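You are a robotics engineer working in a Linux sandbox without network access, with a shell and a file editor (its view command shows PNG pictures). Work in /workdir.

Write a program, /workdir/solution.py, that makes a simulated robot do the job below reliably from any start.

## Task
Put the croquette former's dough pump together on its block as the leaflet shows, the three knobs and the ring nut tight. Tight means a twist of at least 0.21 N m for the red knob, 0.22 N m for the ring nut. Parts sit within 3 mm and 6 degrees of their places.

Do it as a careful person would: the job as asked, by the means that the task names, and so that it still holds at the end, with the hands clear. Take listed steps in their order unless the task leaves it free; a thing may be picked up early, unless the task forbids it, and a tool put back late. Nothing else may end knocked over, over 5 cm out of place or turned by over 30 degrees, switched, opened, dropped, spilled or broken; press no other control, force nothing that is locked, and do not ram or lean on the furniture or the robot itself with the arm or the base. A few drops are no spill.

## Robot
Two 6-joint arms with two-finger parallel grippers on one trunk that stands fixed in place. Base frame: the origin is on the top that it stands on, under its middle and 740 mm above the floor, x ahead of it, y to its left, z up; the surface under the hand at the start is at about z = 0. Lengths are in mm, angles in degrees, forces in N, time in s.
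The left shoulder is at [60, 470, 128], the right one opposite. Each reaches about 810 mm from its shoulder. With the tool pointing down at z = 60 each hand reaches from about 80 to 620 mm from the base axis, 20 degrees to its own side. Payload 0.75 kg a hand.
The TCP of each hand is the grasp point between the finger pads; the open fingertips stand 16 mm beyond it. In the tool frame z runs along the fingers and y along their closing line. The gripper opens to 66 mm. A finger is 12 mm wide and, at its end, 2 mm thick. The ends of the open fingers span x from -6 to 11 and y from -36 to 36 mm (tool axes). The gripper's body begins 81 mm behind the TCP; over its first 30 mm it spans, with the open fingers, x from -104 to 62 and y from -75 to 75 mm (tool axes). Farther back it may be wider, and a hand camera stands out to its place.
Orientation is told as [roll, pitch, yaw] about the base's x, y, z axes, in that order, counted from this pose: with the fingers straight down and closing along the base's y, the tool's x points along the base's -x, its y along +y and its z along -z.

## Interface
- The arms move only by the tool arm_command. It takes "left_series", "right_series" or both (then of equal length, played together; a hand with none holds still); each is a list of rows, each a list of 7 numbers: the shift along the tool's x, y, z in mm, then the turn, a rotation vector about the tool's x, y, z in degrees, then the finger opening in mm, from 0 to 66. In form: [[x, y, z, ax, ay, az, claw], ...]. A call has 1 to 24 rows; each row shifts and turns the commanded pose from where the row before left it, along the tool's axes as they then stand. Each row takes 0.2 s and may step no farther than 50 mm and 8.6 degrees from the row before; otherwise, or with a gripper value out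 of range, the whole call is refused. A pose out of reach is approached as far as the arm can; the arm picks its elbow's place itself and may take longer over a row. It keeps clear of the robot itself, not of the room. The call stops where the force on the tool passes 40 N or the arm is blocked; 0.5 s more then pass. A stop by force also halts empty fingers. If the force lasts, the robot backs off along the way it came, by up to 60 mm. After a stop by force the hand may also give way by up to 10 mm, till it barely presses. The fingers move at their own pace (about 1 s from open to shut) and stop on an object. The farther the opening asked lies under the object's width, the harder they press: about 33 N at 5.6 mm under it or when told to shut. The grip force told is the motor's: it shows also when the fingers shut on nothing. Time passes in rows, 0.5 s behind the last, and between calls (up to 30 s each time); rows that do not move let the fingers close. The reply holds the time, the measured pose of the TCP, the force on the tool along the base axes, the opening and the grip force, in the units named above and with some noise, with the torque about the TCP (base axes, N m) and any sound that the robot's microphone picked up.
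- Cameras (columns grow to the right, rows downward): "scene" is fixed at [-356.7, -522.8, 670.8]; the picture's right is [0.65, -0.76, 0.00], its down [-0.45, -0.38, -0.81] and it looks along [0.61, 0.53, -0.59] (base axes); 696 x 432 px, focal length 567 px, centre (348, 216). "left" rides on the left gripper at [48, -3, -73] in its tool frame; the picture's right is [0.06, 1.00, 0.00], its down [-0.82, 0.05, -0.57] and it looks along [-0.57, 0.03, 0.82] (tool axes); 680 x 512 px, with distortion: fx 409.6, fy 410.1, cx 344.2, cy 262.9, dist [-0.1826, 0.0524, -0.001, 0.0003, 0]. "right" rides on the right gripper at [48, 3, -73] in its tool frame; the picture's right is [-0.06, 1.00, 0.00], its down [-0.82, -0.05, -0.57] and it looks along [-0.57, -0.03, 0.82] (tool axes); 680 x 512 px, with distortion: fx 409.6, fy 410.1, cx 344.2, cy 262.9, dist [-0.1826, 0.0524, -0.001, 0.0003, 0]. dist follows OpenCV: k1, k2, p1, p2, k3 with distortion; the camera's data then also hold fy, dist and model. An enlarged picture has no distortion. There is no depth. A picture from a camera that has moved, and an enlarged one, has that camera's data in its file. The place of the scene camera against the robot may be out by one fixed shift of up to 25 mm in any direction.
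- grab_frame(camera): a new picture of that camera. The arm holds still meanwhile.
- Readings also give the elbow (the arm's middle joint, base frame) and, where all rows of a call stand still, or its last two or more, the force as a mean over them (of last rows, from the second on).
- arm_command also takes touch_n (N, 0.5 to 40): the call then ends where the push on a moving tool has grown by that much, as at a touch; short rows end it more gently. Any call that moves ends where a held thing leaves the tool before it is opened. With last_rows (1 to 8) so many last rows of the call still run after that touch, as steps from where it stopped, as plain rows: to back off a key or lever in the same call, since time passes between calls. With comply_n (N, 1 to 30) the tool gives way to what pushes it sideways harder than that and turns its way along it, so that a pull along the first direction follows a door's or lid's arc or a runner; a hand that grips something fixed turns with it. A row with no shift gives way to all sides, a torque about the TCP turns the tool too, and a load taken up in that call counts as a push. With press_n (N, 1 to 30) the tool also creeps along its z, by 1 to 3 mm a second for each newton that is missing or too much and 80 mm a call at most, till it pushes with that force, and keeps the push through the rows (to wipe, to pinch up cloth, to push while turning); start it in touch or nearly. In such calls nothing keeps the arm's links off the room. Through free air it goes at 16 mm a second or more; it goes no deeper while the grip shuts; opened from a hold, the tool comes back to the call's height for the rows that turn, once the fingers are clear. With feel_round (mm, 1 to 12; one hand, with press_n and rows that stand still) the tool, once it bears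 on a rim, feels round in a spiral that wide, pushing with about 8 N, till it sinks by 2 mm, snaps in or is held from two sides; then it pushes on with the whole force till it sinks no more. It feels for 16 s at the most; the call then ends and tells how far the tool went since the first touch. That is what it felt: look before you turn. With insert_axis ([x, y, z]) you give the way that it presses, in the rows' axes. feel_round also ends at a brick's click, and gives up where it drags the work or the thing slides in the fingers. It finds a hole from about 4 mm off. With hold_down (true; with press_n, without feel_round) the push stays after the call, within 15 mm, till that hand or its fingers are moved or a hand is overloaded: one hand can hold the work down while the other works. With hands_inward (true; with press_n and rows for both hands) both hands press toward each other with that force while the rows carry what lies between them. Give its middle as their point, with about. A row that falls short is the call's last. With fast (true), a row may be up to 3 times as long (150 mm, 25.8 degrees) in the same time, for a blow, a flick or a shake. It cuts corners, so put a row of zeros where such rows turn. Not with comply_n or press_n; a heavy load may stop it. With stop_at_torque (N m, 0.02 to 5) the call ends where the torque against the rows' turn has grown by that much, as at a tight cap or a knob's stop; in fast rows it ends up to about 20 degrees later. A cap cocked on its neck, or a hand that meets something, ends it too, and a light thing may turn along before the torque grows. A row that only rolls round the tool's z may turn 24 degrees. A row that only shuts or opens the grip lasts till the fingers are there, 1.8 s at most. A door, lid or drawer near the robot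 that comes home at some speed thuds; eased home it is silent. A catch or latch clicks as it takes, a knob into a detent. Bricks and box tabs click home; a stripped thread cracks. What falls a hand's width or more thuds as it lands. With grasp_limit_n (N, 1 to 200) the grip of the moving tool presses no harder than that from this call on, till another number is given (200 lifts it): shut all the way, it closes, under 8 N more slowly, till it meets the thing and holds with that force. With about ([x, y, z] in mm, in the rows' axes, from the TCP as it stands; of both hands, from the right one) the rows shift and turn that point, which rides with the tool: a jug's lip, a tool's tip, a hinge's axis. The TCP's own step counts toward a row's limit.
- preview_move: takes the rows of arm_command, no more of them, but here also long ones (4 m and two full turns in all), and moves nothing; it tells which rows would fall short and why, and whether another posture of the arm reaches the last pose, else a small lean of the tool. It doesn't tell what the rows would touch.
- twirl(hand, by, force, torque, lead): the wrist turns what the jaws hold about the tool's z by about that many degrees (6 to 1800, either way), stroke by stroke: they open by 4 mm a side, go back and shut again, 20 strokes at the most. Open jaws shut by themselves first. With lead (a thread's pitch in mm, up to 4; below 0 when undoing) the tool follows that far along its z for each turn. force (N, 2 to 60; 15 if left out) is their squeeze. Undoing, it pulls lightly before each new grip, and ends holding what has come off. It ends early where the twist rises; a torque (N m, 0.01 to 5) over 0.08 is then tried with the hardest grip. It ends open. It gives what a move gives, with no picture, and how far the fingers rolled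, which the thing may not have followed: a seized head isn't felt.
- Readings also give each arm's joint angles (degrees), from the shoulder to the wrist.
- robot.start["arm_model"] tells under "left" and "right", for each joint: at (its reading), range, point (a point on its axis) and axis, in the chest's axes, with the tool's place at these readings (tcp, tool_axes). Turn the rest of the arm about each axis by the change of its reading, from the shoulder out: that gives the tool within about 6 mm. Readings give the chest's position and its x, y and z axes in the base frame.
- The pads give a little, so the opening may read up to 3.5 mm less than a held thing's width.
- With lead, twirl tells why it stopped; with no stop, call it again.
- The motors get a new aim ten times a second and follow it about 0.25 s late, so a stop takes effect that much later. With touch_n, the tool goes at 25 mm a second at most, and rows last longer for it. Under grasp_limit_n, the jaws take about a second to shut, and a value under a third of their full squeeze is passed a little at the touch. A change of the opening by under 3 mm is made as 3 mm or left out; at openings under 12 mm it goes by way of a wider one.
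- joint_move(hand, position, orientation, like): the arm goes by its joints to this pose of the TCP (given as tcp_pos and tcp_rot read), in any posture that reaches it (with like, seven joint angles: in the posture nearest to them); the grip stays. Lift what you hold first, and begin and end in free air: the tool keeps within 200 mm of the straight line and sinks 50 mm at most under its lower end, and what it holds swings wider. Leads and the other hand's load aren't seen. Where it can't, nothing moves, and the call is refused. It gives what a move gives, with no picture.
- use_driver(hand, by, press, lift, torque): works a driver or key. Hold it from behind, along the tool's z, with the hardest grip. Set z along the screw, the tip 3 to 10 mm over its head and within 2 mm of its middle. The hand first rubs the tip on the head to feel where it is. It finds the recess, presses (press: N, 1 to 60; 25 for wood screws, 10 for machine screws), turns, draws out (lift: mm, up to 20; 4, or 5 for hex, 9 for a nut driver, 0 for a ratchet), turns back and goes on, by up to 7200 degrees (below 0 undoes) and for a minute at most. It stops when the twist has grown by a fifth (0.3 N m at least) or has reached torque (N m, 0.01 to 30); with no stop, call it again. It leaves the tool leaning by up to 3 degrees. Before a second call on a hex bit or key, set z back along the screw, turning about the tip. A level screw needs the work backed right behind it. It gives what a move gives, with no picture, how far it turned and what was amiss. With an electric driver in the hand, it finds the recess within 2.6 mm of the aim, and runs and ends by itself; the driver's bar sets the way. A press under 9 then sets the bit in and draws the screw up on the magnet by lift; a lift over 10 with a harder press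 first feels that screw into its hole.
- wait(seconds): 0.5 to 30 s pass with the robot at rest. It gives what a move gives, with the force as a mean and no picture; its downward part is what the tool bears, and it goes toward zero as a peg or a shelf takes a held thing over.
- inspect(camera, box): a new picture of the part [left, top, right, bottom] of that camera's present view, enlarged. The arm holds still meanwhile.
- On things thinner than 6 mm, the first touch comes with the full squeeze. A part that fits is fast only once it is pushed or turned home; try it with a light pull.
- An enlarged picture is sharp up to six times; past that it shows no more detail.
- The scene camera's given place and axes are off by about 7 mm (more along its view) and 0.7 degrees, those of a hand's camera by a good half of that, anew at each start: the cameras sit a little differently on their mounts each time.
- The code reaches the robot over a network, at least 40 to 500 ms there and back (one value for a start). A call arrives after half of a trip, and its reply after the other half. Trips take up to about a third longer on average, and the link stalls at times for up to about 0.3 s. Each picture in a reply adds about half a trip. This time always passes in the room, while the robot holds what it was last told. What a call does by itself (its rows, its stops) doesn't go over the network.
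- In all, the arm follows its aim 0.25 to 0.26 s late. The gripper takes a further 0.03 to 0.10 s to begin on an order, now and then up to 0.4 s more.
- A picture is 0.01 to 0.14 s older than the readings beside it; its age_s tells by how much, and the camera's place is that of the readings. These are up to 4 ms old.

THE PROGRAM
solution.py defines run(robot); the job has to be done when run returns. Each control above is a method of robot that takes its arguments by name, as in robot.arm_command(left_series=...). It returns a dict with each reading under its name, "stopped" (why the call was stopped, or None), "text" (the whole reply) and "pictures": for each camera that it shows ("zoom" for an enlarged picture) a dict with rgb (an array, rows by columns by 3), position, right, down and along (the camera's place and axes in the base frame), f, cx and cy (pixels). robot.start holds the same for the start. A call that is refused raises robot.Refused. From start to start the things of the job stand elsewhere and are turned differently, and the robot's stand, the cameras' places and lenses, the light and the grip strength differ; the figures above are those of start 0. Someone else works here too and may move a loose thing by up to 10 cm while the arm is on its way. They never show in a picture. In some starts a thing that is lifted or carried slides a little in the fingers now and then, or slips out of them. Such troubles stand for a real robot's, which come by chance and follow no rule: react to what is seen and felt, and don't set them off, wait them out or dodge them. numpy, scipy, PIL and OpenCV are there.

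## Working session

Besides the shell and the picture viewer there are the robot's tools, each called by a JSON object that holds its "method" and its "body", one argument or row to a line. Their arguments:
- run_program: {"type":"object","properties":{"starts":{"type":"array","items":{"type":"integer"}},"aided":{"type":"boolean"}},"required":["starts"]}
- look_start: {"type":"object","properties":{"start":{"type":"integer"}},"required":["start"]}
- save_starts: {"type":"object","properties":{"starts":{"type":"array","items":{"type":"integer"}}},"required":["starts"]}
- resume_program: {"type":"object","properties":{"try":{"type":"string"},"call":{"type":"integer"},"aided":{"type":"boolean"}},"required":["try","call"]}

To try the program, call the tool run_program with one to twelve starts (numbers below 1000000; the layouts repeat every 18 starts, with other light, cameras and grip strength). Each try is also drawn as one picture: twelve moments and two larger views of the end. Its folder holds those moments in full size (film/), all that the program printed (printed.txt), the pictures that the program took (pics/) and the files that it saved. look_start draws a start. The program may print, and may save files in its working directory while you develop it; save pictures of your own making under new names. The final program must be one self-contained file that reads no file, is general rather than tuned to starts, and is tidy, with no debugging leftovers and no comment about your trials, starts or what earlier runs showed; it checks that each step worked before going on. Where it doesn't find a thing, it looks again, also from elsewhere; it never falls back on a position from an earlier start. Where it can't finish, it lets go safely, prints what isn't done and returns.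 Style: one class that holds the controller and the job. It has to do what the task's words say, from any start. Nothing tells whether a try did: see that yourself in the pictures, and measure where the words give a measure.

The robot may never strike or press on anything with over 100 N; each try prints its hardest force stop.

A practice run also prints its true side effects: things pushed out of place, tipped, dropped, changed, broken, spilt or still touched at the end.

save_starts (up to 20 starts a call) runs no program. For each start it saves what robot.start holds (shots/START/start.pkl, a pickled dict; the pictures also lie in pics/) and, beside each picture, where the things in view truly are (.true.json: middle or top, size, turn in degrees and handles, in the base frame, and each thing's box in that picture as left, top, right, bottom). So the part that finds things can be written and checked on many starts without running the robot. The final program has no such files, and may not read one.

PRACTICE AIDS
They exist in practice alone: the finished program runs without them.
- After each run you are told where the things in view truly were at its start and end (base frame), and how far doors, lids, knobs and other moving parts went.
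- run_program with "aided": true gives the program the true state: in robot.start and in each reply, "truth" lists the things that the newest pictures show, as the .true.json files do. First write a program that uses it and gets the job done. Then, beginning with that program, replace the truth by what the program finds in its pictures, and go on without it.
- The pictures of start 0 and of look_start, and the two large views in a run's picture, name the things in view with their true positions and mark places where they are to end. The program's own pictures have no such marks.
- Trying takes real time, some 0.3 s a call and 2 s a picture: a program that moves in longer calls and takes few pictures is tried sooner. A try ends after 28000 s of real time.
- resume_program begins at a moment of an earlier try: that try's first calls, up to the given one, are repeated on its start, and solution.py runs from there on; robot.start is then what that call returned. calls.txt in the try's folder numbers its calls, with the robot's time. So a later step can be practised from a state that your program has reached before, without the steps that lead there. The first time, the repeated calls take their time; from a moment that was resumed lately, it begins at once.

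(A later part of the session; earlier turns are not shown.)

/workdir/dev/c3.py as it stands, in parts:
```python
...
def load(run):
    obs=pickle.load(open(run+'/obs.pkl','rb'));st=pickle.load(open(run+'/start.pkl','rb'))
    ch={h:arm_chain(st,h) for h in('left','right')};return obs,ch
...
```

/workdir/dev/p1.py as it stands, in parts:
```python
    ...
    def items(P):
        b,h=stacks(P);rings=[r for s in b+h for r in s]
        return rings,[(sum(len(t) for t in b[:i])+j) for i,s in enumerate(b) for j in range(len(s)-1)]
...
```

{"method": "run_program", "body": {
  "starts": [100,101,102,103,104,105,106,107,108,109,110,111],
  "aided": false
}}

```text
start 100: the program ran to its end; ended at 1010 s after 490 calls; force stops 0; side effects: none; picture: runs/027_start100/film.png
truly, at the start (base frame, mm): gear shaft middle [356.0, -232.0, 28.0], turned -96.0 degrees; pump gear middle [218.0, -179.0, 16.0], turned -89.0 degrees; gear shaft middle [350.0, -291.0, 28.0], turned -96.0 degrees; pump gear middle [131.0, -233.0, 16.0], turned -118.0 degrees; pump cover middle [71.0, 198.0, 17.0], turned -147.0 degrees; filling tube middle [327.0, -165.0, 24.0], turned 49.0 degrees; nozzle seal middle [433.0, -14.0, 3.0], turned 61.0 degrees; dough nozzle middle [451.0, -266.0, 18.0], turned 71.0 degrees; red knob middle [166.0, 32.0, 12.0], turned 129.0 degrees; red knob middle [393.0, 255.0, 12.0], turned 93.0 degrees; red knob middle [381.0, 179.0, 12.0], turned 2.0 degrees; ring nut middle [174.0, -96.0, 8.0], turned 64.0 degrees; shaft block middle [353.0, -262.0, 10.0], turned -96.0 degrees; leaflet middle [651.0, 17.0, 133.0], turned -94.0 degrees
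truly, at the end (base frame, mm): gear shaft middle [307.0, 21.0, 28.0], turned -69.0 degrees; pump gear middle [308.0, -20.0, 36.0], turned -89.0 degrees; gear shaft middle [307.0, -20.0, 28.0], turned -66.0 degrees; pump gear middle [308.0, 21.0, 36.0], turned -159.0 degrees; pump cover middle [304.0, 0.0, 55.0], turned -90.0 degrees; dough nozzle middle [345.0, -75.0, 75.0], turned 102.0 degrees; red knob middle [259.0, -68.0, 57.0], turned 152.0 degrees; red knob middle [357.0, 0.0, 57.0], turned 39.0 degrees; red knob middle [259.0, 68.0, 57.0], turned -33.0 degrees; ring nut middle [345.0, -75.0, 64.0], turned 38.0 degrees; shaft block middle [353.0, -261.0, 10.0], turned -96.0 degrees
The pump is put together.

start 101: the program ran to its end; ended at 937 s after 481 calls; force stops 0; side effects: none; picture: runs/027_start101/film.png
truly, at the start (base frame, mm): gear shaft middle [310.0, -136.0, 28.0], turned -95.0 degrees; pump gear middle [215.0, -232.0, 16.0], turned 40.0 degrees; gear shaft middle [305.0, -196.0, 28.0], turned -95.0 degrees; pump gear middle [387.0, -157.0, 16.0], turned 17.0 degrees; pump cover middle [247.0, 411.0, 17.0], turned 107.0 degrees; filling tube middle [104.0, -4.0, 24.0], turned -9.0 degrees; nozzle seal middle [382.0, 20.0, 3.0], turned -139.0 degrees; dough nozzle middle [255.0, -62.0, 18.0], turned -107.0 degrees; red knob middle [445.0, 120.0, 12.0], turned 7.0 degrees; red knob middle [282.0, 245.0, 12.0], turned -170.0 degrees; red knob middle [117.0, 243.0, 12.0], turned 112.0 degrees; ring nut middle [229.0, -328.0, 8.0], turned 132.0 degrees; shaft block middle [307.0, -166.0, 10.0], turned -95.0 degrees; leaflet middle [593.0, 69.0, 133.0], turned -85.0 degrees
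truly, at the end (base frame, mm): pump gear middle [258.0, 121.0, 36.0], turned 64.0 degrees; pump gear middle [257.0, 79.0, 36.0], turned 48.0 degrees; pump cover middle [254.0, 100.0, 55.0], turned -90.0 degrees; filling tube middle [295.0, 25.0, 70.0], turned -86.0 degrees; nozzle seal middle [295.0, 24.0, 55.0], turned -166.0 degrees; dough nozzle middle [295.0, 25.0, 75.0], turned -107.0 degrees; red knob middle [307.0, 100.0, 57.0], turned 14.0 degrees; red knob middle [209.0, 168.0, 57.0], turned 152.0 degrees; red knob middle [209.0, 32.0, 57.0], turned 74.0 degrees; ring nut middle [295.0, 25.0, 64.0], turned 135.0 degrees; shaft block middle [309.0, -169.0, 10.0], turned -94.0 degrees
The pump is put together.

start 102: the program ran to its end; ended at 925 s after 475 calls; force stops 0; side effects: none; picture: runs/027_start102/film.png
truly, at the start (base frame, mm): gear shaft middle [221.0, -76.0, 28.0], turned -81.0 degrees; pump gear middle [157.0, 104.0, 16.0], turned -120.0 degrees; gear shaft middle [230.0, -135.0, 28.0], turned -81.0 degrees; pump gear middle [43.0, -242.0, 16.0], turned -6.0 degrees; pump cover middle [265.0, 395.0, 17.0], turned -95.0 degrees; filling tube middle [275.0, -323.0, 24.0], turned 4.0 degrees; nozzle seal middle [430.0, -186.0, 3.0], turned 73.0 degrees; dough nozzle middle [512.0, 12.0, 18.0], turned 136.0 degrees; red knob middle [418.0, 351.0, 12.0], turned 103.0 degrees; red knob middle [423.0, 292.0, 12.0], turned -171.0 degrees; red knob middle [503.0, 171.0, 12.0], turned -136.0 degrees; ring nut middle [252.0, -240.0, 8.0], turned 90.0 degrees; shaft block middle [225.0, -105.0, 10.0], turned -81.0 degrees; leaflet middle [673.0, 163.0, 133.0], turned -91.0 degrees
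truly, at the end (base frame, mm): pump gear middle [308.0, 79.0, 36.0], turned -179.0 degrees; pump gear middle [308.0, 120.0, 36.0], turned -69.0 degrees; pump cover middle [304.0, 100.0, 55.0], turned -89.0 degrees; filling tube middle [345.0, 25.0, 70.0], turned 35.0 degrees; dough nozzle middle [346.0, 25.0, 75.0], turned 121.0 degrees; red knob middle [259.0, 32.0, 57.0], turned 37.0 degrees; red knob middle [259.0, 168.0, 57.0], turned 132.0 degrees; red knob middle [357.0, 100.0, 57.0], turned -143.0 degrees; ring nut middle [345.0, 25.0, 64.0], turned 95.0 degrees; shaft block middle [226.0, -106.0, 10.0], turned -81.0 degrees
The pump is put together.

start 103: the program ran to its end; ended at 979 s after 475 calls; force stops 0; side effects: none; picture: runs/027_start103/film.png
truly, at the start (base frame, mm): gear shaft middle [303.0, -108.0, 28.0], turned -105.0 degrees; pump gear middle [70.0, -109.0, 16.0], turned -42.0 degrees; gear shaft middle [287.0, -166.0, 28.0], turned -105.0 degrees; pump gear middle [450.0, 30.0, 16.0], turned -70.0 degrees; pump cover middle [51.0, 197.0, 17.0], turned -90.0 degrees; filling tube middle [200.0, -96.0, 24.0], turned -122.0 degrees; nozzle seal middle [363.0, -218.0, 3.0], turned 72.0 degrees; dough nozzle middle [409.0, -142.0, 18.0], turned 17.0 degrees; red knob middle [316.0, 314.0, 12.0], turned -97.0 degrees; red knob middle [448.0, 351.0, 12.0], turned -43.0 degrees; red knob middle [351.0, 254.0, 12.0], turned -130.0 degrees; ring nut middle [233.0, -359.0, 8.0], turned -135.0 degrees; shaft block middle [295.0, -137.0, 10.0], turned -105.0 degrees; leaflet middle [605.0, 153.0, 133.0], turned -87.0 degrees
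truly, at the end (base frame, mm): gear shaft middle [257.0, 30.0, 28.0], turned -91.0 degrees; pump gear middle [257.0, 29.0, 36.0], turned -73.0 degrees; gear shaft middle [257.0, 70.0, 28.0], turned -75.0 degrees; pump gear middle [257.0, 70.0, 36.0], turned -85.0 degrees; pump cover middle [254.0, 49.0, 55.0], turned -90.0 degrees; nozzle seal middle [295.0, -26.0, 55.0], turned 86.0 degrees; dough nozzle middle [295.0, -26.0, 75.0], turned 32.0 degrees; red knob middle [307.0, 50.0, 57.0], turned -147.0 degrees; red knob middle [209.0, -18.0, 57.0], turned -51.0 degrees; red knob middle [209.0, 118.0, 57.0], turned 179.0 degrees; ring nut middle [295.0, -25.0, 64.0], turned -116.0 degrees; shaft block middle [295.0, -137.0, 10.0], turned -104.0 degrees; leaflet middle [605.0, 153.0, 133.0], turned -87.0 degrees
Setback: the gear is not where it was.
The pump is put together.

start 104: the program ran to its end; ended at 1173 s after 514 calls; force stops 0; side effects: none; picture: runs/027_start104/film.png
truly, at the start (base frame, mm): pump gear middle [182.0, -344.0, 16.0], turned 179.0 degrees; pump gear middle [400.0, -57.0, 16.0], turned 145.0 degrees; pump cover middle [138.0, 218.0, 17.0], turned 109.0 degrees; filling tube middle [438.0, -178.0, 24.0], turned 154.0 degrees; nozzle seal middle [459.0, -318.0, 3.0], turned 39.0 degrees; dough nozzle middle [425.0, -403.0, 18.0], turned 71.0 degrees; red knob middle [431.0, 84.0, 12.0], turned -30.0 degrees; red knob middle [298.0, -204.0, 12.0], turned -75.0 degrees; red knob middle [289.0, 104.0, 12.0], turned -159.0 degrees; ring nut middle [256.0, -443.0, 8.0], turned 48.0 degrees; shaft block middle [260.0, -306.0, 10.0], turned -88.0 degrees; leaflet middle [600.0, -148.0, 133.0], turned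 -87.0 degrees
truly, at the end (base frame, mm): pump gear middle [256.0, -70.0, 36.0], turned -166.0 degrees; pump gear middle [257.0, -29.0, 36.0], turned -171.0 degrees; pump cover middle [253.0, -50.0, 55.0], turned -91.0 degrees; filling tube middle [295.0, -125.0, 70.0], turned -144.0 degrees; dough nozzle middle [294.0, -125.0, 75.0], turned 115.0 degrees; red knob middle [209.0, 18.0, 57.0], turned -53.0 degrees; red knob middle [307.0, -50.0, 57.0], turned 135.0 degrees; red knob middle [209.0, -118.0, 57.0], turned 179.0 degrees; ring nut middle [295.0, -125.0, 64.0], turned 85.0 degrees; shaft block middle [262.0, -308.0, 10.0], turned -88.0 degrees; leaflet middle [600.0, -148.0, 133.0], turned -87.0 degrees
Setback: the knob is not where it was.
The pump is put together.

start 105: the program ran to its end; ended at 1025 s after 525 calls; force stops 0; side effects: none; picture: runs/027_start105/film.png
truly, at the start (base frame, mm): gear shaft middle [340.0, -181.0, 28.0], turned -88.0 degrees; pump gear middle [223.0, -147.0, 16.0], turned 180.0 degrees; gear shaft middle [341.0, -241.0, 28.0], turned -88.0 degrees; pump gear middle [481.0, -363.0, 16.0], turned 38.0 degrees; pump cover middle [250.0, 335.0, 17.0], turned -48.0 degrees; filling tube middle [337.0, -362.0, 24.0], turned 136.0 degrees; nozzle seal middle [452.0, -138.0, 3.0], turned -134.0 degrees; dough nozzle middle [476.0, -11.0, 18.0], turned -116.0 degrees; red knob middle [433.0, 205.0, 12.0], turned 13.0 degrees; red knob middle [266.0, 154.0, 12.0], turned 109.0 degrees; red knob middle [339.0, 191.0, 12.0], turned -177.0 degrees; ring nut middle [453.0, -216.0, 8.0], turned -135.0 degrees; shaft block middle [341.0, -211.0, 10.0], turned -88.0 degrees; leaflet middle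 [668.0, 11.0, 133.0], turned -89.0 degrees
truly, at the end (base frame, mm): gear shaft middle [307.0, -21.0, 28.0], turned -42.0 degrees; pump gear middle [307.0, 20.0, 36.0], turned 164.0 degrees; pump gear middle [307.0, -21.0, 36.0], turned 83.0 degrees; pump cover middle [304.0, 0.0, 55.0], turned -89.0 degrees; dough nozzle middle [345.0, -76.0, 75.0], turned -116.0 degrees; red knob middle [259.0, -68.0, 57.0], turned -8.0 degrees; red knob middle [357.0, 0.0, 57.0], turned 85.0 degrees; red knob middle [259.0, 68.0, 57.0], turned 149.0 degrees; ring nut middle [345.0, -75.0, 64.0], turned -119.0 degrees; shaft block middle [341.0, -212.0, 10.0], turned -88.0 degrees
Setback: the left arm was held up on its way.
The pump is put together.

start 106: the program ran to its end; ended at 999 s after 487 calls; force stops 0; side effects: none; picture: runs/027_start106/film.png
truly, at the start (base frame, mm): gear shaft middle [464.0, -70.0, 28.0], turned -110.0 degrees; pump gear middle [450.0, -345.0, 16.0], turned 139.0 degrees; gear shaft middle [444.0, -126.0, 28.0], turned -110.0 degrees; pump gear middle [328.0, -303.0, 16.0], turned 68.0 degrees; pump cover middle [214.0, 289.0, 17.0], turned -27.0 degrees; filling tube middle [274.0, 135.0, 24.0], turned 149.0 degrees; nozzle seal middle [417.0, 39.0, 3.0], turned -13.0 degrees; dough nozzle middle [249.0, -167.0, 18.0], turned -85.0 degrees; red knob middle [123.0, 36.0, 12.0], turned 71.0 degrees; red knob middle [367.0, 396.0, 12.0], turned -77.0 degrees; red knob middle [505.0, 82.0, 12.0], turned 102.0 degrees; ring nut middle [198.0, -261.0, 8.0], turned -166.0 degrees; shaft block middle [454.0, -98.0, 10.0], turned -110.0 degrees; leaflet middle [656.0, -3.0, 133.0], turned -88.0 degrees
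truly, at the end (base frame, mm): pump gear middle [307.0, 20.0, 36.0], turned -166.0 degrees; pump gear middle [307.0, -20.0, 36.0], turned 98.0 degrees; pump cover middle [304.0, -1.0, 55.0], turned -90.0 degrees; filling tube middle [345.0, -75.0, 70.0], turned 140.0 degrees; nozzle seal middle [344.0, -75.0, 55.0], turned 15.0 degrees; dough nozzle middle [344.0, -75.0, 75.0], turned -85.0 degrees; red knob middle [259.0, -68.0, 57.0], turned -50.0 degrees; red knob middle [259.0, 68.0, 57.0], turned -145.0 degrees; red knob middle [357.0, 0.0, 57.0], turned 109.0 degrees; ring nut middle [345.0, -75.0, 64.0], turned -176.0 degrees; shaft block middle [454.0, -98.0, 10.0], turned -110.0 degrees
The pump is put together.

start 107: the program ran to its end; ended at 1020 s after 523 calls; force stops 0; side effects: none; picture: runs/027_start107/film.png
truly, at the start (base frame, mm): gear shaft middle [333.0, -65.0, 28.0], turned -111.0 degrees; pump gear middle [451.0, 6.0, 16.0], turned 120.0 degrees; gear shaft middle [312.0, -121.0, 28.0], turned -111.0 degrees; pump gear middle [151.0, -205.0, 16.0], turned 49.0 degrees; pump cover middle [283.0, 435.0, 17.0], turned 167.0 degrees; filling tube middle [455.0, 75.0, 24.0], turned 172.0 degrees; nozzle seal middle [98.0, 100.0, 3.0], turned -87.0 degrees; dough nozzle middle [425.0, -182.0, 18.0], turned 89.0 degrees; red knob middle [161.0, 80.0, 12.0], turned 135.0 degrees; red knob middle [469.0, 283.0, 12.0], turned 125.0 degrees; red knob middle [453.0, 152.0, 12.0], turned 62.0 degrees; ring nut middle [494.0, -286.0, 8.0], turned -2.0 degrees; shaft block middle [323.0, -93.0, 10.0], turned -111.0 degrees; leaflet middle [674.0, 83.0, 133.0], turned -89.0 degrees
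truly, at the end (base frame, mm): gear shaft middle [307.0, 80.0, 28.0], turned -97.0 degrees; pump gear middle [307.0, 120.0, 36.0], turned 121.0 degrees; gear shaft middle [307.0, 121.0, 28.0], turned -84.0 degrees; pump gear middle [306.0, 80.0, 36.0], turned 33.0 degrees; pump cover middle [304.0, 100.0, 55.0], turned -90.0 degrees; filling tube middle [345.0, 25.0, 70.0], turned 172.0 degrees; dough nozzle middle [345.0, 24.0, 75.0], turned 119.0 degrees; red knob middle [357.0, 100.0, 57.0], turned 84.0 degrees; red knob middle [259.0, 168.0, 57.0], turned 72.0 degrees; red knob middle [259.0, 32.0, 57.0], turned 27.0 degrees; ring nut middle [345.0, 25.0, 64.0], turned 15.0 degrees; shaft block middle [323.0, -93.0, 10.0], turned -111.0 degrees
The pump is put together.

start 108: the program ran to its end; ended at 995 s after 520 calls; force stops 0; side effects: none; picture: runs/027_start108/film.png
truly, at the start (base frame, mm): gear shaft middle [268.0, -157.0, 28.0], turned -87.0 degrees; pump gear middle [313.0, -309.0, 16.0], turned 154.0 degrees; gear shaft middle [272.0, -217.0, 28.0], turned -87.0 degrees; pump gear middle [146.0, -18.0, 16.0], turned 122.0 degrees; pump cover middle [145.0, 268.0, 17.0], turned 81.0 degrees; filling tube middle [326.0, 130.0, 24.0], turned 161.0 degrees; nozzle seal middle [119.0, -300.0, 3.0], turned -151.0 degrees; dough nozzle middle [123.0, -132.0, 18.0], turned -121.0 degrees; red knob middle [337.0, 265.0, 12.0], turned 37.0 degrees; red knob middle [412.0, 257.0, 12.0], turned 120.0 degrees; red knob middle [465.0, 353.0, 12.0], turned -119.0 degrees; ring nut middle [584.0, -268.0, 8.0], turned 153.0 degrees; shaft block middle [270.0, -187.0, 10.0], turned -87.0 degrees; leaflet middle [617.0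, -1.0, 133.0], turned -92.0 degrees
truly, at the end (base frame, mm): pump gear middle [308.0, -20.0, 36.0], turned -176.0 degrees; pump gear middle [307.0, 20.0, 36.0], turned 18.0 degrees; pump cover middle [304.0, -1.0, 55.0], turned -90.0 degrees; filling tube middle [345.0, -75.0, 70.0], turned 146.0 degrees; dough nozzle middle [345.0, -75.0, 75.0], turned 149.0 degrees; red knob middle [259.0, -68.0, 57.0], turned -27.0 degrees; red knob middle [259.0, 68.0, 57.0], turned 71.0 degrees; red knob middle [357.0, 0.0, 57.0], turned 173.0 degrees; ring nut middle [345.0, -75.0, 64.0], turned -75.0 degrees; shaft block middle [270.0, -189.0, 10.0], turned -87.0 degrees
Setback: the seal slipped out of the fingers.
Setback: the ring nut slipped out of the fingers.
The pump is put together.

start 109: the program ran to its end; ended at 1007 s after 493 calls; force stops 0; side effects: none; picture: runs/027_start109/film.png
truly, at the start (base frame, mm): gear shaft middle [292.0, -104.0, 28.0], turned -86.0 degrees; pump gear middle [177.0, -106.0, 16.0], turned 77.0 degrees; gear shaft middle [296.0, -164.0, 28.0], turned -86.0 degrees; pump gear middle [105.0, -201.0, 16.0], turned -28.0 degrees; pump cover middle [135.0, 266.0, 17.0], turned -134.0 degrees; filling tube middle [482.0, -227.0, 24.0], turned -143.0 degrees; nozzle seal middle [202.0, -200.0, 3.0], turned 112.0 degrees; dough nozzle middle [592.0, -235.0, 18.0], turned -76.0 degrees; red knob middle [403.0, -131.0, 12.0], turned -19.0 degrees; red knob middle [438.0, 162.0, 12.0], turned -53.0 degrees; red knob middle [439.0, 309.0, 12.0], turned -76.0 degrees; ring nut middle [404.0, -373.0, 8.0], turned -50.0 degrees; shaft block middle [294.0, -134.0, 10.0], turned -86.0 degrees; leaflet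 middle [613.0, 40.0, 133.0], turned -100.0 degrees
truly, at the end (base frame, mm): gear shaft middle [307.0, 71.0, 28.0], turned -87.0 degrees; pump gear middle [307.0, 30.0, 36.0], turned 62.0 degrees; gear shaft middle [307.0, 29.0, 28.0], turned -56.0 degrees; pump gear middle [307.0, 71.0, 36.0], turned -85.0 degrees; pump cover middle [304.0, 51.0, 55.0], turned -90.0 degrees; dough nozzle middle [345.0, -25.0, 75.0], turned 177.0 degrees; red knob middle [259.0, -18.0, 57.0], turned -158.0 degrees; red knob middle [259.0, 118.0, 57.0], turned -90.0 degrees; red knob middle [357.0, 50.0, 57.0], turned -143.0 degrees; ring nut middle [345.0, -25.0, 64.0], turned -15.0 degrees; shaft block middle [294.0, -135.0, 10.0], turned -86.0 degrees
Setback: the knob is not where it was.
The pump is put together.

start 110: the program ran to its end; ended at 939 s after 458 calls; force stops 0; side effects: none; picture: runs/027_start110/film.png
truly, at the start (base frame, mm): gear shaft middle [219.0, -200.0, 28.0], turned -122.0 degrees; pump gear middle [471.0, 59.0, 16.0], turned 14.0 degrees; gear shaft middle [187.0, -250.0, 28.0], turned -122.0 degrees; pump gear middle [407.0, -184.0, 16.0], turned -32.0 degrees; pump cover middle [130.0, 169.0, 17.0], turned 94.0 degrees; filling tube middle [497.0, -393.0, 24.0], turned -72.0 degrees; nozzle seal middle [206.0, -435.0, 3.0], turned -151.0 degrees; dough nozzle middle [554.0, -181.0, 18.0], turned -71.0 degrees; red knob middle [483.0, -140.0, 12.0], turned 47.0 degrees; red knob middle [360.0, 454.0, 12.0], turned -28.0 degrees; red knob middle [291.0, 157.0, 12.0], turned 122.0 degrees; ring nut middle [415.0, -299.0, 8.0], turned 68.0 degrees; shaft block middle [203.0, -225.0, 10.0], turned -122.0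 degrees; leaflet middle [658.0, 89.0, 133.0], turned -88.0 degrees
truly, at the end (base frame, mm): gear shaft middle [307.0, 20.0, 28.0], turned -121.0 degrees; pump gear middle [307.0, 20.0, 36.0], turned -6.0 degrees; gear shaft middle [307.0, -21.0, 28.0], turned -124.0 degrees; pump gear middle [307.0, -21.0, 36.0], turned -17.0 degrees; pump cover middle [304.0, 0.0, 55.0], turned -89.0 degrees; filling tube middle [345.0, -75.0, 70.0], turned -41.0 degrees; dough nozzle middle [346.0, -75.0, 75.0], turned -57.0 degrees; red knob middle [259.0, -68.0, 57.0], turned 60.0 degrees; red knob middle [259.0, 68.0, 57.0], turned -108.0 degrees; red knob middle [357.0, 0.0, 57.0], turned 98.0 degrees; ring nut middle [345.0, -75.0, 64.0], turned 71.0 degrees; shaft block middle [205.0, -226.0, 10.0], turned -121.0 degrees
The pump is put together.

start 111: the program ran to its end; ended at 957 s after 495 calls; force stops 0; side effects: none; picture: runs/027_start111/film.png
truly, at the start (base frame, mm): gear shaft middle [371.0, -106.0, 28.0], turned -77.0 degrees; gear shaft middle [385.0, -164.0, 28.0], turned -77.0 degrees; pump gear middle [478.0, -245.0, 16.0], turned -65.0 degrees; pump cover middle [218.0, 335.0, 17.0], turned 75.0 degrees; filling tube middle [406.0, 267.0, 24.0], turned -59.0 degrees; nozzle seal middle [457.0, -62.0, 3.0], turned 130.0 degrees; dough nozzle middle [389.0, -297.0, 18.0], turned 94.0 degrees; red knob middle [451.0, 91.0, 12.0], turned 78.0 degrees; red knob middle [432.0, 157.0, 12.0], turned -60.0 degrees; red knob middle [394.0, 59.0, 12.0], turned 124.0 degrees; ring nut middle [79.0, -320.0, 8.0], turned 12.0 degrees; shaft block middle [378.0, -135.0, 10.0], turned -77.0 degrees; leaflet middle [613.0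, 34.0, 133.0], turned -88.0 degrees
truly, at the end (base frame, mm): pump gear middle [257.0, 70.0, 36.0], turned -168.0 degrees; pump gear middle [257.0, 29.0, 36.0], turned -35.0 degrees; pump cover middle [254.0, 49.0, 55.0], turned -90.0 degrees; filling tube middle [295.0, -25.0, 70.0], turned -104.0 degrees; nozzle seal middle [294.0, -25.0, 55.0], turned 112.0 degrees; dough nozzle middle [295.0, -25.0, 75.0], turned 124.0 degrees; red knob middle [209.0, -18.0, 57.0], turned 54.0 degrees; red knob middle [209.0, 118.0, 57.0], turned -81.0 degrees; red knob middle [307.0, 50.0, 57.0], turned 89.0 degrees; ring nut middle [295.0, -25.0, 64.0], turned -45.0 degrees; shaft block middle [378.0, -136.0, 10.0], turned -78.0 degrees
Setback: the right arm was held up on its way.
The pump is put together.
```

```bash
cd /workdir && ls runs/027_start105 runs/027_start105/film && ls runs/027_start105/pics | head -5 && head -30 runs/027_start105/calls.txt | cut -c1-260 && cat runs/027_start105/printed.txt
```

```text
runs/027_start105:
calls.txt
film
film.png
pics
printed.txt
solution.py

runs/027_start105/film:
00_0s.png
01_30s.png
02_79s.png
03_136s.png
04_189s.png
05_236s.png
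06_335s.png
07_417s.png
08_578s.png
09_714s.png
10_930s.png
11_1025s.png
000_left.json
000_left.png
000_right.json
000_right.png
000_scene.json
1 3.9 s arm_command
2 7.7 s arm_command
3 7.8 s grab_frame
4 12.2 s arm_command
5 12.3 s grab_frame
6 15.9 s arm_command
7 16.0 s grab_frame
8 19.6 s arm_command
9 19.8 s grab_frame
10 23.0 s arm_command
11 23.1 s grab_frame
12 26.5 s arm_command
13 26.7 s grab_frame
14 30.5 s arm_command
15 30.7 s grab_frame
16 34.9 s arm_command
17 35.0 s grab_frame
18 39.6 s arm_command
19 39.8 s grab_frame
20 43.2 s arm_command
21 43.4 s grab_frame
22 49.0 s arm_command
23 50.5 s arm_command
24 55.3 s arm_command
25 55.5 s grab_frame
26 59.2 s arm_command
27 59.4 s grab_frame
28 63.0 s arm_command
29 63.2 s grab_frame
30 66.2 s arm_command
Setback: the left arm was held up on its way.
The pump is put together.
```

View /workdir/runs/027_start105/film.png

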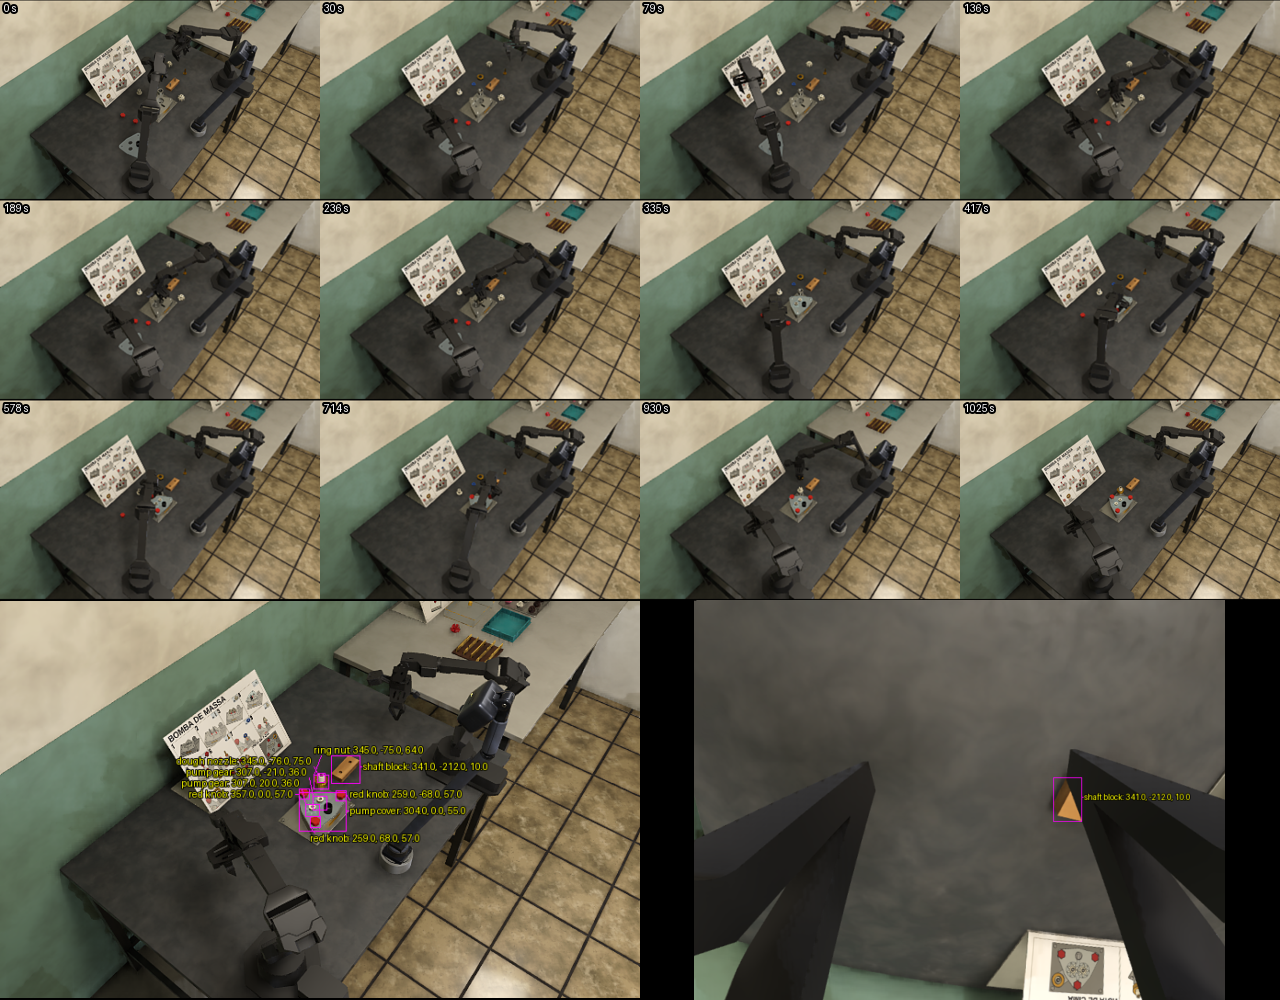

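```bash
cd /workdir && for s in $(seq 100 111); do echo -n "$s: "; ls runs/027_start$s/pics/*.png | wc -l; done; ls runs/027_start105/pics/*.png | xargs -n1 basename | tr '\n' ' '; cat runs/027_start105/pics/050_*.json | head -40
```

```text
100: 66
101: 64
102: 62
103: 68
104: 68
105: 68
106: 64
107: 68
108: 73
109: 67
110: 63
111: 68
000_left.png 000_right.png 000_scene.png 004_right.png 006_right.png 009_right.png 011_right.png 014_right.png 016_right.png 019_right.png 021_right.png 024_right.png 026_right.png 032_left.png 034_left.png 037_left.png 039_left.png 042_left.png 044_left.png 047_left.png 049_left.png 052_left.png 058_right.png 067_right.png 074_right.png 076_right.png 085_right.png 089_right.png 100_right.png 114_right.png 118_right.png 127_right.png 139_right.png 142_right.png 152_right.png 162_right.png 167_left.png 176_left.png 182_left.png 194_left.png 197_left.png 204_left.png 213_left.png 267_left.png 271_left.png 277_left.png 288_left.png 349_left.png 352_left.png 359_left.png 362_left.png 372_left.png 379_left.png 394_left.png 457_left.png 461_right.png 467_right.png 477_right.png 480_right.png 489_right.png 499_right.png 502_right.png 510_right.png 520_right.png 523_right.png 532_right.png 544_right.png 574_right.png cat: 'runs/027_start105/pics/050_*.json': No such file or directory
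```

```bash
cd /workdir && mkdir -p view && cat runs/027_start105/pics/574_right.json | head -c 700; cat > dev/outlet_montage.py <<'E'
import sys, glob, json, numpy as np, cv2
OUT={100:(345,-75),101:(295,25),102:(345,25),103:(295,-25),104:(295,-125),105:(345,-75),106:(345,-75),107:(345,25),108:(345,-75),109:(345,-25),110:(345,-75),111:(295,-25)}
def rows(starts):
    R=[]
    for s in starts:
        fs=sorted(glob.glob(f'runs/027_start{s}/pics/*.png'))
        tiles=[]
        for f in fs[::-1]:
            j=json.load(open(f[:-4]+'.json'))
            p=np.array([*OUT[s],75.])-j['position']
            z=p@j['along']
            if not 30<z<190: continue
            x,y=p@j['right']/z,p@j['down']/z
            u,v=j['cx']+j['f']*x,j['cy']+j['f']*y
            if not(230<u<460 and 100<v<480): continue
            im=cv2.copyMakeBorder(cv2.imread(f),200,200,200,200,cv2.BORDER_CONSTANT)
            h=int(j['f']*42/z); u=int(u)+200; v=int(v)+200
            t=cv2.resize(im[max(0,v-h):v+h,max(0,u-h):u+h],(190,190),interpolation=cv2.INTER_AREA)
            cv2.putText(t,f'{s}:{f.split("/")[-1][:3]}',(2,14),0,0.5,(0,255,255),1)
            tiles.append(t)
            if len(tiles)==8: break
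        tiles=tiles[::-1]
        R.append(np.hstack([np.zeros((190,190,3),np.uint8)]*(8-len(tiles))+tiles))
    return np.vstack(R)
cv2.imwrite('view/outlet_a.png',rows(range(100,106)))
cv2.imwrite('view/outlet_b.png',rows(range(106,112)))
E
python3 dev/outlet_montage.py
```

```text
{"position": [361.0, -124.2, 178.7], "right": [-0.9639, -0.2658, 0.02], "down": [-0.199, 0.7673, 0.6097], "along": [-0.1774, 0.5837, -0.7924], "f": 409.6, "cx": 344.2, "cy": 262.9, "fy": 410.1, "dist": [-0.1826, 0.0524, -0.001, 0.0003, 0], "model": "radial", "age_s": 0.045}
```

View /workdir/view/outlet_a.png

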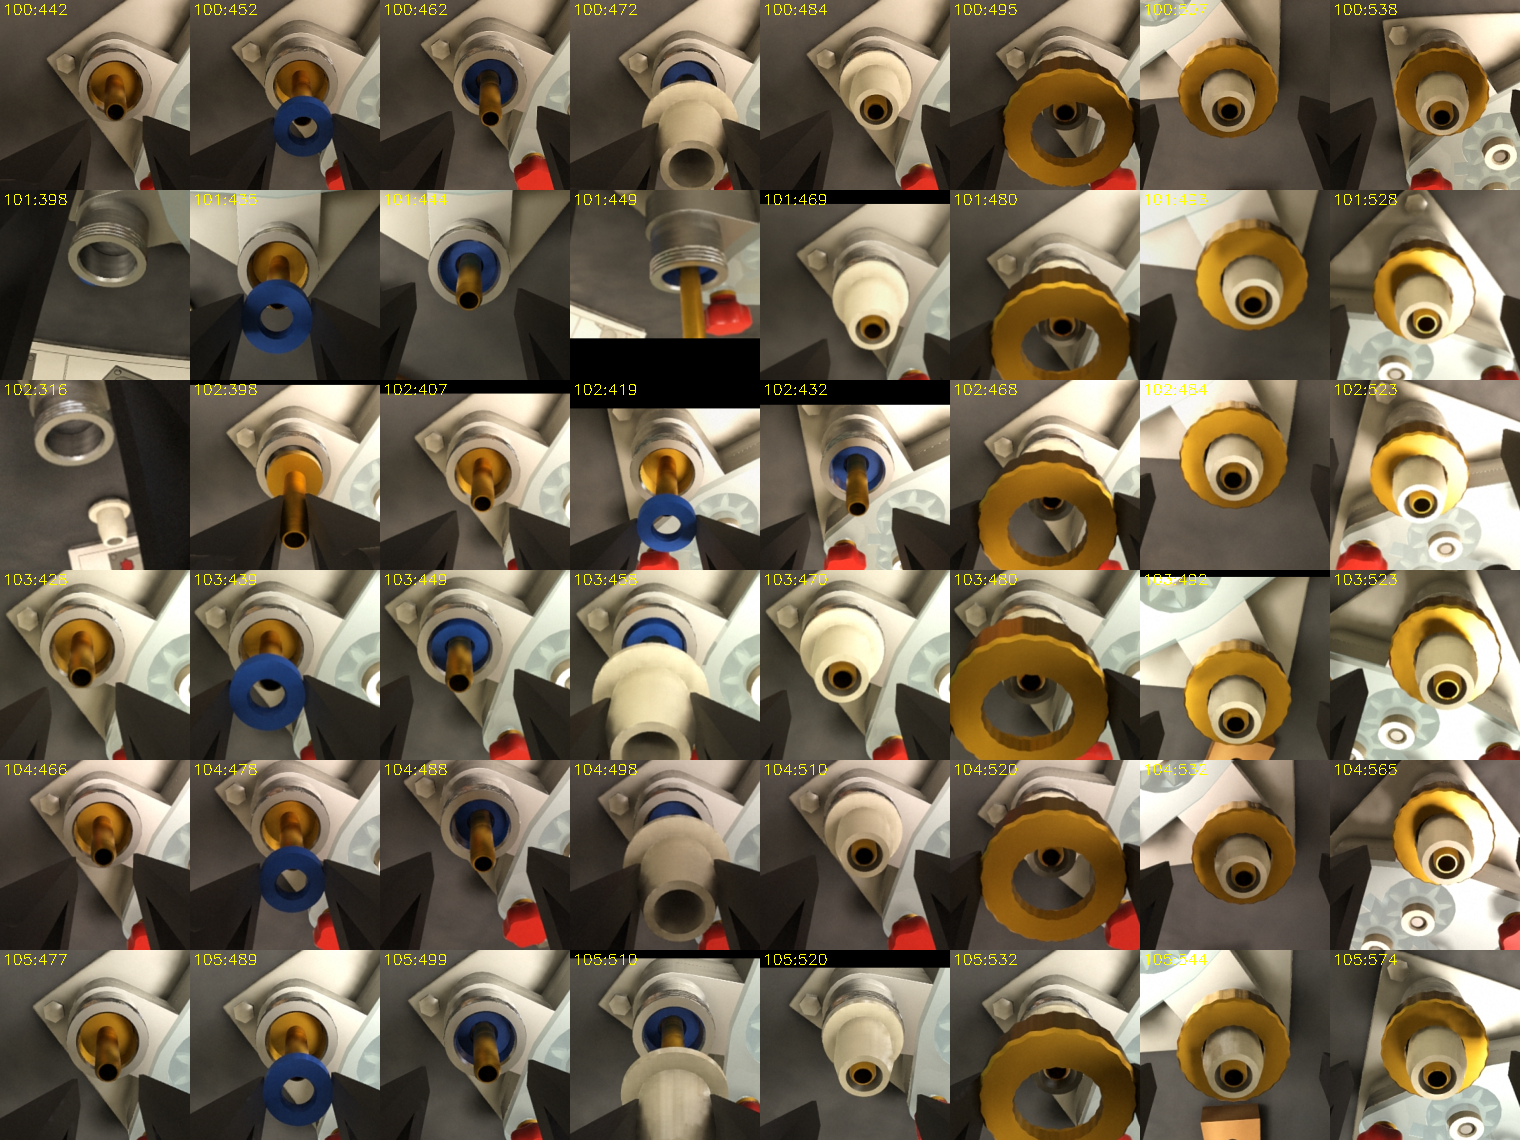

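View /workdir/view/outlet_b.png

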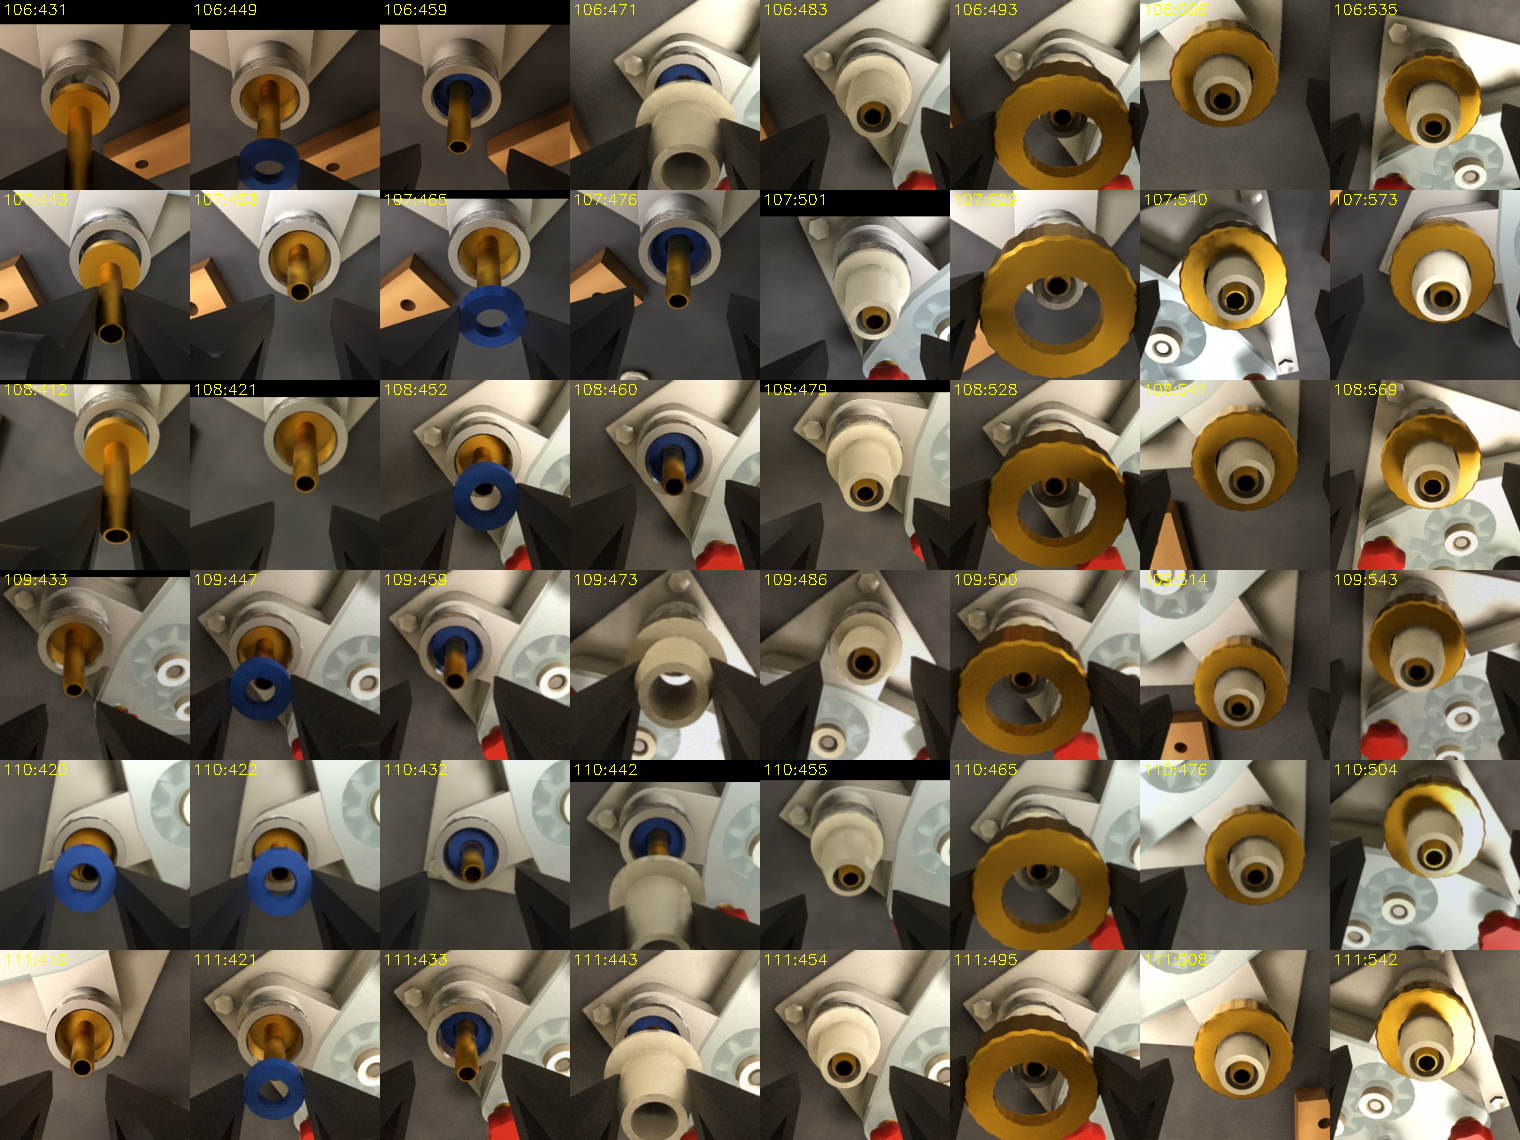

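```bash
cd /workdir && cat > dev/gear_montage.py <<'E'
import glob, json, numpy as np, cv2
OUT={100:(345,-75),101:(295,25),102:(345,25),103:(295,-25),104:(295,-125),105:(345,-75),106:(345,-75),107:(345,25),108:(345,-75),109:(345,-25),110:(345,-75),111:(295,-25)}
T=[]
for s,o in OUT.items():
    c=np.array([o[0]-38,o[1]+75,50.])
    best=None
    for f in sorted(glob.glob(f'runs/027_start{s}/pics/*.png')):
        if int(f.split('/')[-1][:3])<240: continue
        j=json.load(open(f[:-4]+'.json')); p=c-j['position']; z=p@j['along']
        if not 60<z<220: continue
        x,y=p@j['right']/z,p@j['down']/z
        r2=x*x+y*y; g=1-0.1826*r2+0.0524*r2*r2
        u,v=j['cx']+j['f']*x*g,j['cy']+j['f']*y*g
        cost=abs(u-344)+abs(v-230)
        if best is None or cost<best[0]: best=(cost,f,u,v,z)
    _,f,u,v,z=best
    im=cv2.copyMakeBorder(cv2.imread(f),300,300,300,300,cv2.BORDER_CONSTANT); h=int(410*65/z); u=int(u)+300; v=int(v)+300
    t=cv2.resize(im[max(0,v-h):v+h,max(0,u-h):u+h],(330,330)); cv2.putText(t,f'{s}:{f.split("/")[-1][:3]}',(2,16),0,0.6,(0,0,255),2); T.append(t)
cv2.imwrite('view/gears.png',np.vstack([np.hstack(T[i:i+4]) for i in (0,4,8)]))
E
python3 dev/gear_montage.py
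echo 105; awk '$1>=312 && $1<=362' runs/027_start105/calls.txt | awk '{printf "%s:%s:%s  ", $1,$2,substr($4,1,4)}'; echo; echo 111; awk '$1>=400 && $1<=460' runs/027_start111/calls.txt | awk '{printf "%s:%s:%s  ", $1,$2,substr($4,1,4)}'; echo; ls runs/027_start111/pics/*.png | xargs -n1 basename | tr '\n' ' '; cat dev/mk.sh dev/whole.py; ls dev
```

```text
105
312:617.9:arm_  313:619.2:arm_  314:620.5:arm_  315:622.6:arm_  316:627.5:arm_  317:629.2:arm_  318:629.4:grab  319:630.9:arm_  320:635.9:arm_  321:636.1:grab  322:638.0:arm_  323:639.7:arm_  324:641.4:arm_  325:643.1:arm_  326:644.4:arm_  327:646.5:arm_  328:647.6:prev  329:651.9:arm_  330:652.1:grab  331:654.5:arm_  332:656.2:arm_  333:657.6:arm_  334:659.7:arm_  335:664.5:arm_  336:666.4:arm_  337:666.6:grab  338:668.5:arm_  339:669.9:arm_  340:671.5:arm_  341:672.8:arm_  342:674.5:arm_  343:675.8:arm_  344:677.5:arm_  345:678.8:arm_  346:679.8:arm_  347:685.4:arm_  348:688.6:arm_  349:689.9:arm_  350:692.0:arm_  351:692.2:grab  352:694.9:arm_  353:696.7:arm_  354:700.0:arm_  355:701.9:arm_  356:706.0:arm_  357:707.3:arm_  358:709.2:arm_  359:712.4:arm_  360:714.3:arm_  361:718.0:arm_  362:719.3:arm_  
111
400:786.3:arm_  401:788.1:arm_  402:790.1:arm_  403:791.9:arm_  404:793.7:arm_  405:795.8:arm_  406:797.5:arm_  407:798.7:arm_  408:800.7:arm_  409:800.8:grab  410:802.1:prev  411:806.2:arm_  412:806.3:grab  413:807.6:arm_  414:808.6:prev  415:808.8:prev  416:809.0:prev  417:809.3:prev  418:809.5:prev  419:809.8:prev  420:813.6:arm_  421:813.7:grab  422:815.8:arm_  423:817.4:arm_  424:818.6:arm_  425:820.5:arm_  426:822.5:arm_  427:827.4:arm_  428:827.4:grab  429:831.4:arm_  430:831.5:grab  431:835.0:arm_  432:836.1:arm_  433:837.1:arm_  434:838.7:arm_  435:840.3:arm_  436:841.5:arm_  437:843.5:arm_  438:843.9:prev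  439:849.0:arm_  440:849.1:grab  441:851.4:arm_  442:852.6:arm_  443:853.8:arm_  444:855.0:arm_  445:856.9:arm_  446:858.9:arm_  447:862.7:arm_  448:862.8:grab  449:866.3:arm_  450:867.5:arm_  451:868.7:arm_  452:870.5:arm_  453:872.4:arm_  454:874.4:arm_  455:876.2:arm_  456:877.8:arm_  457:883.2:arm_  458:886.4:arm_  459:887.6:arm_  460:889.6:arm_  
000_left.png 000_right.png 000_scene.png 004_right.png 006_right.png 009_right.png 011_right.png 014_right.png 016_right.png 019_right.png 021_right.png 024_right.png 026_right.png 032_left.png 034_left.png 037_left.png 039_left.png 042_left.png 044_left.png 047_left.png 049_left.png 052_left.png 058_right.png 069_right.png 080_right.png 083_right.png 093_right.png 102_right.png 105_right.png 116_right.png 127_right.png 131_right.png 140_right.png 152_right.png 157_left.png 167_left.png 174_left.png 177_left.png 186_left.png 190_left.png 198_left.png 207_left.png 255_left.png 259_left.png 269_left.png 278_left.png 327_left.png 330_left.png 337_left.png 345_left.png 392_left.png 395_left.png 401_left.png 410_left.png 414_right.png 421_right.png 433_right.png 436_right.png 443_right.png 454_right.png 458_right.png 467_right.png 474_right.png 476_right.png 487_right.png 495_right.png 508_right.png 542_right.png #!/bin/bash
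cd /workdir; cat src/[0-9]*.py dev/hooks.py dev/dbg.py > dev/lib.py
if [ -n "$1" ]; then cat src/[0-9]*.py dev/hooks.py "$@" > solution.py; python3 -m py_compile solution.py; fi
def run(robot):
    try: PumpJob(Spy(robot)).work()
    except Exception: LOG(traceback.format_exc());print('CRASH',traceback.format_exc()[-400:])
    pickle.dump(MOVES,open('moves.pkl','wb'))
a1.py
a2.py
ba0.py
ba1.pkl
ba1.py
base.py
c1.py
c2.py
c3.py
cams0.pkl
col.py
common.py
cover1.py
cover2.py
d1.py
dbg.py
dr1.py
dr2.py
dr3.py
ds.py
e1.py
e17.py
e18.py
e19.py
e2.py
e20.py
e21.py
e3.py
e4.py
ed.py
ex1.py
ex2.py
f1.py
fake.py
fake2.py
fake3.py
fake4.py
final.sh
g1.py
g2.py
g3.py
gear_montage.py
h1.py
hooks.py
j1.py
j2.py
j3.py
kin.py
lf.py
lib.py
load1.py
load2.py
mask1.py
mk.sh
montage.py
mv1.py
mv2.py
mv3.py
mv4.py
mv5.py
outlet_montage.py
p1.py
p2.py
pump1.py
r1.py
r2.py
r3.py
r4.py
r5.py
reach1.py
reach2.py
rect.py
s1.py
seal1.py
seal2.py
show.py
showv.py
solution_final_v1.py
sp1.py
sp2.py
sp3.py
sp4.py
sp5.py
sp6.py
t1.py
top1.py
vis0.py
whole.py
x_drop.py
x_drop2.py
x_lean.py
x_survey.py
x_tip.py
x_waist.py
```

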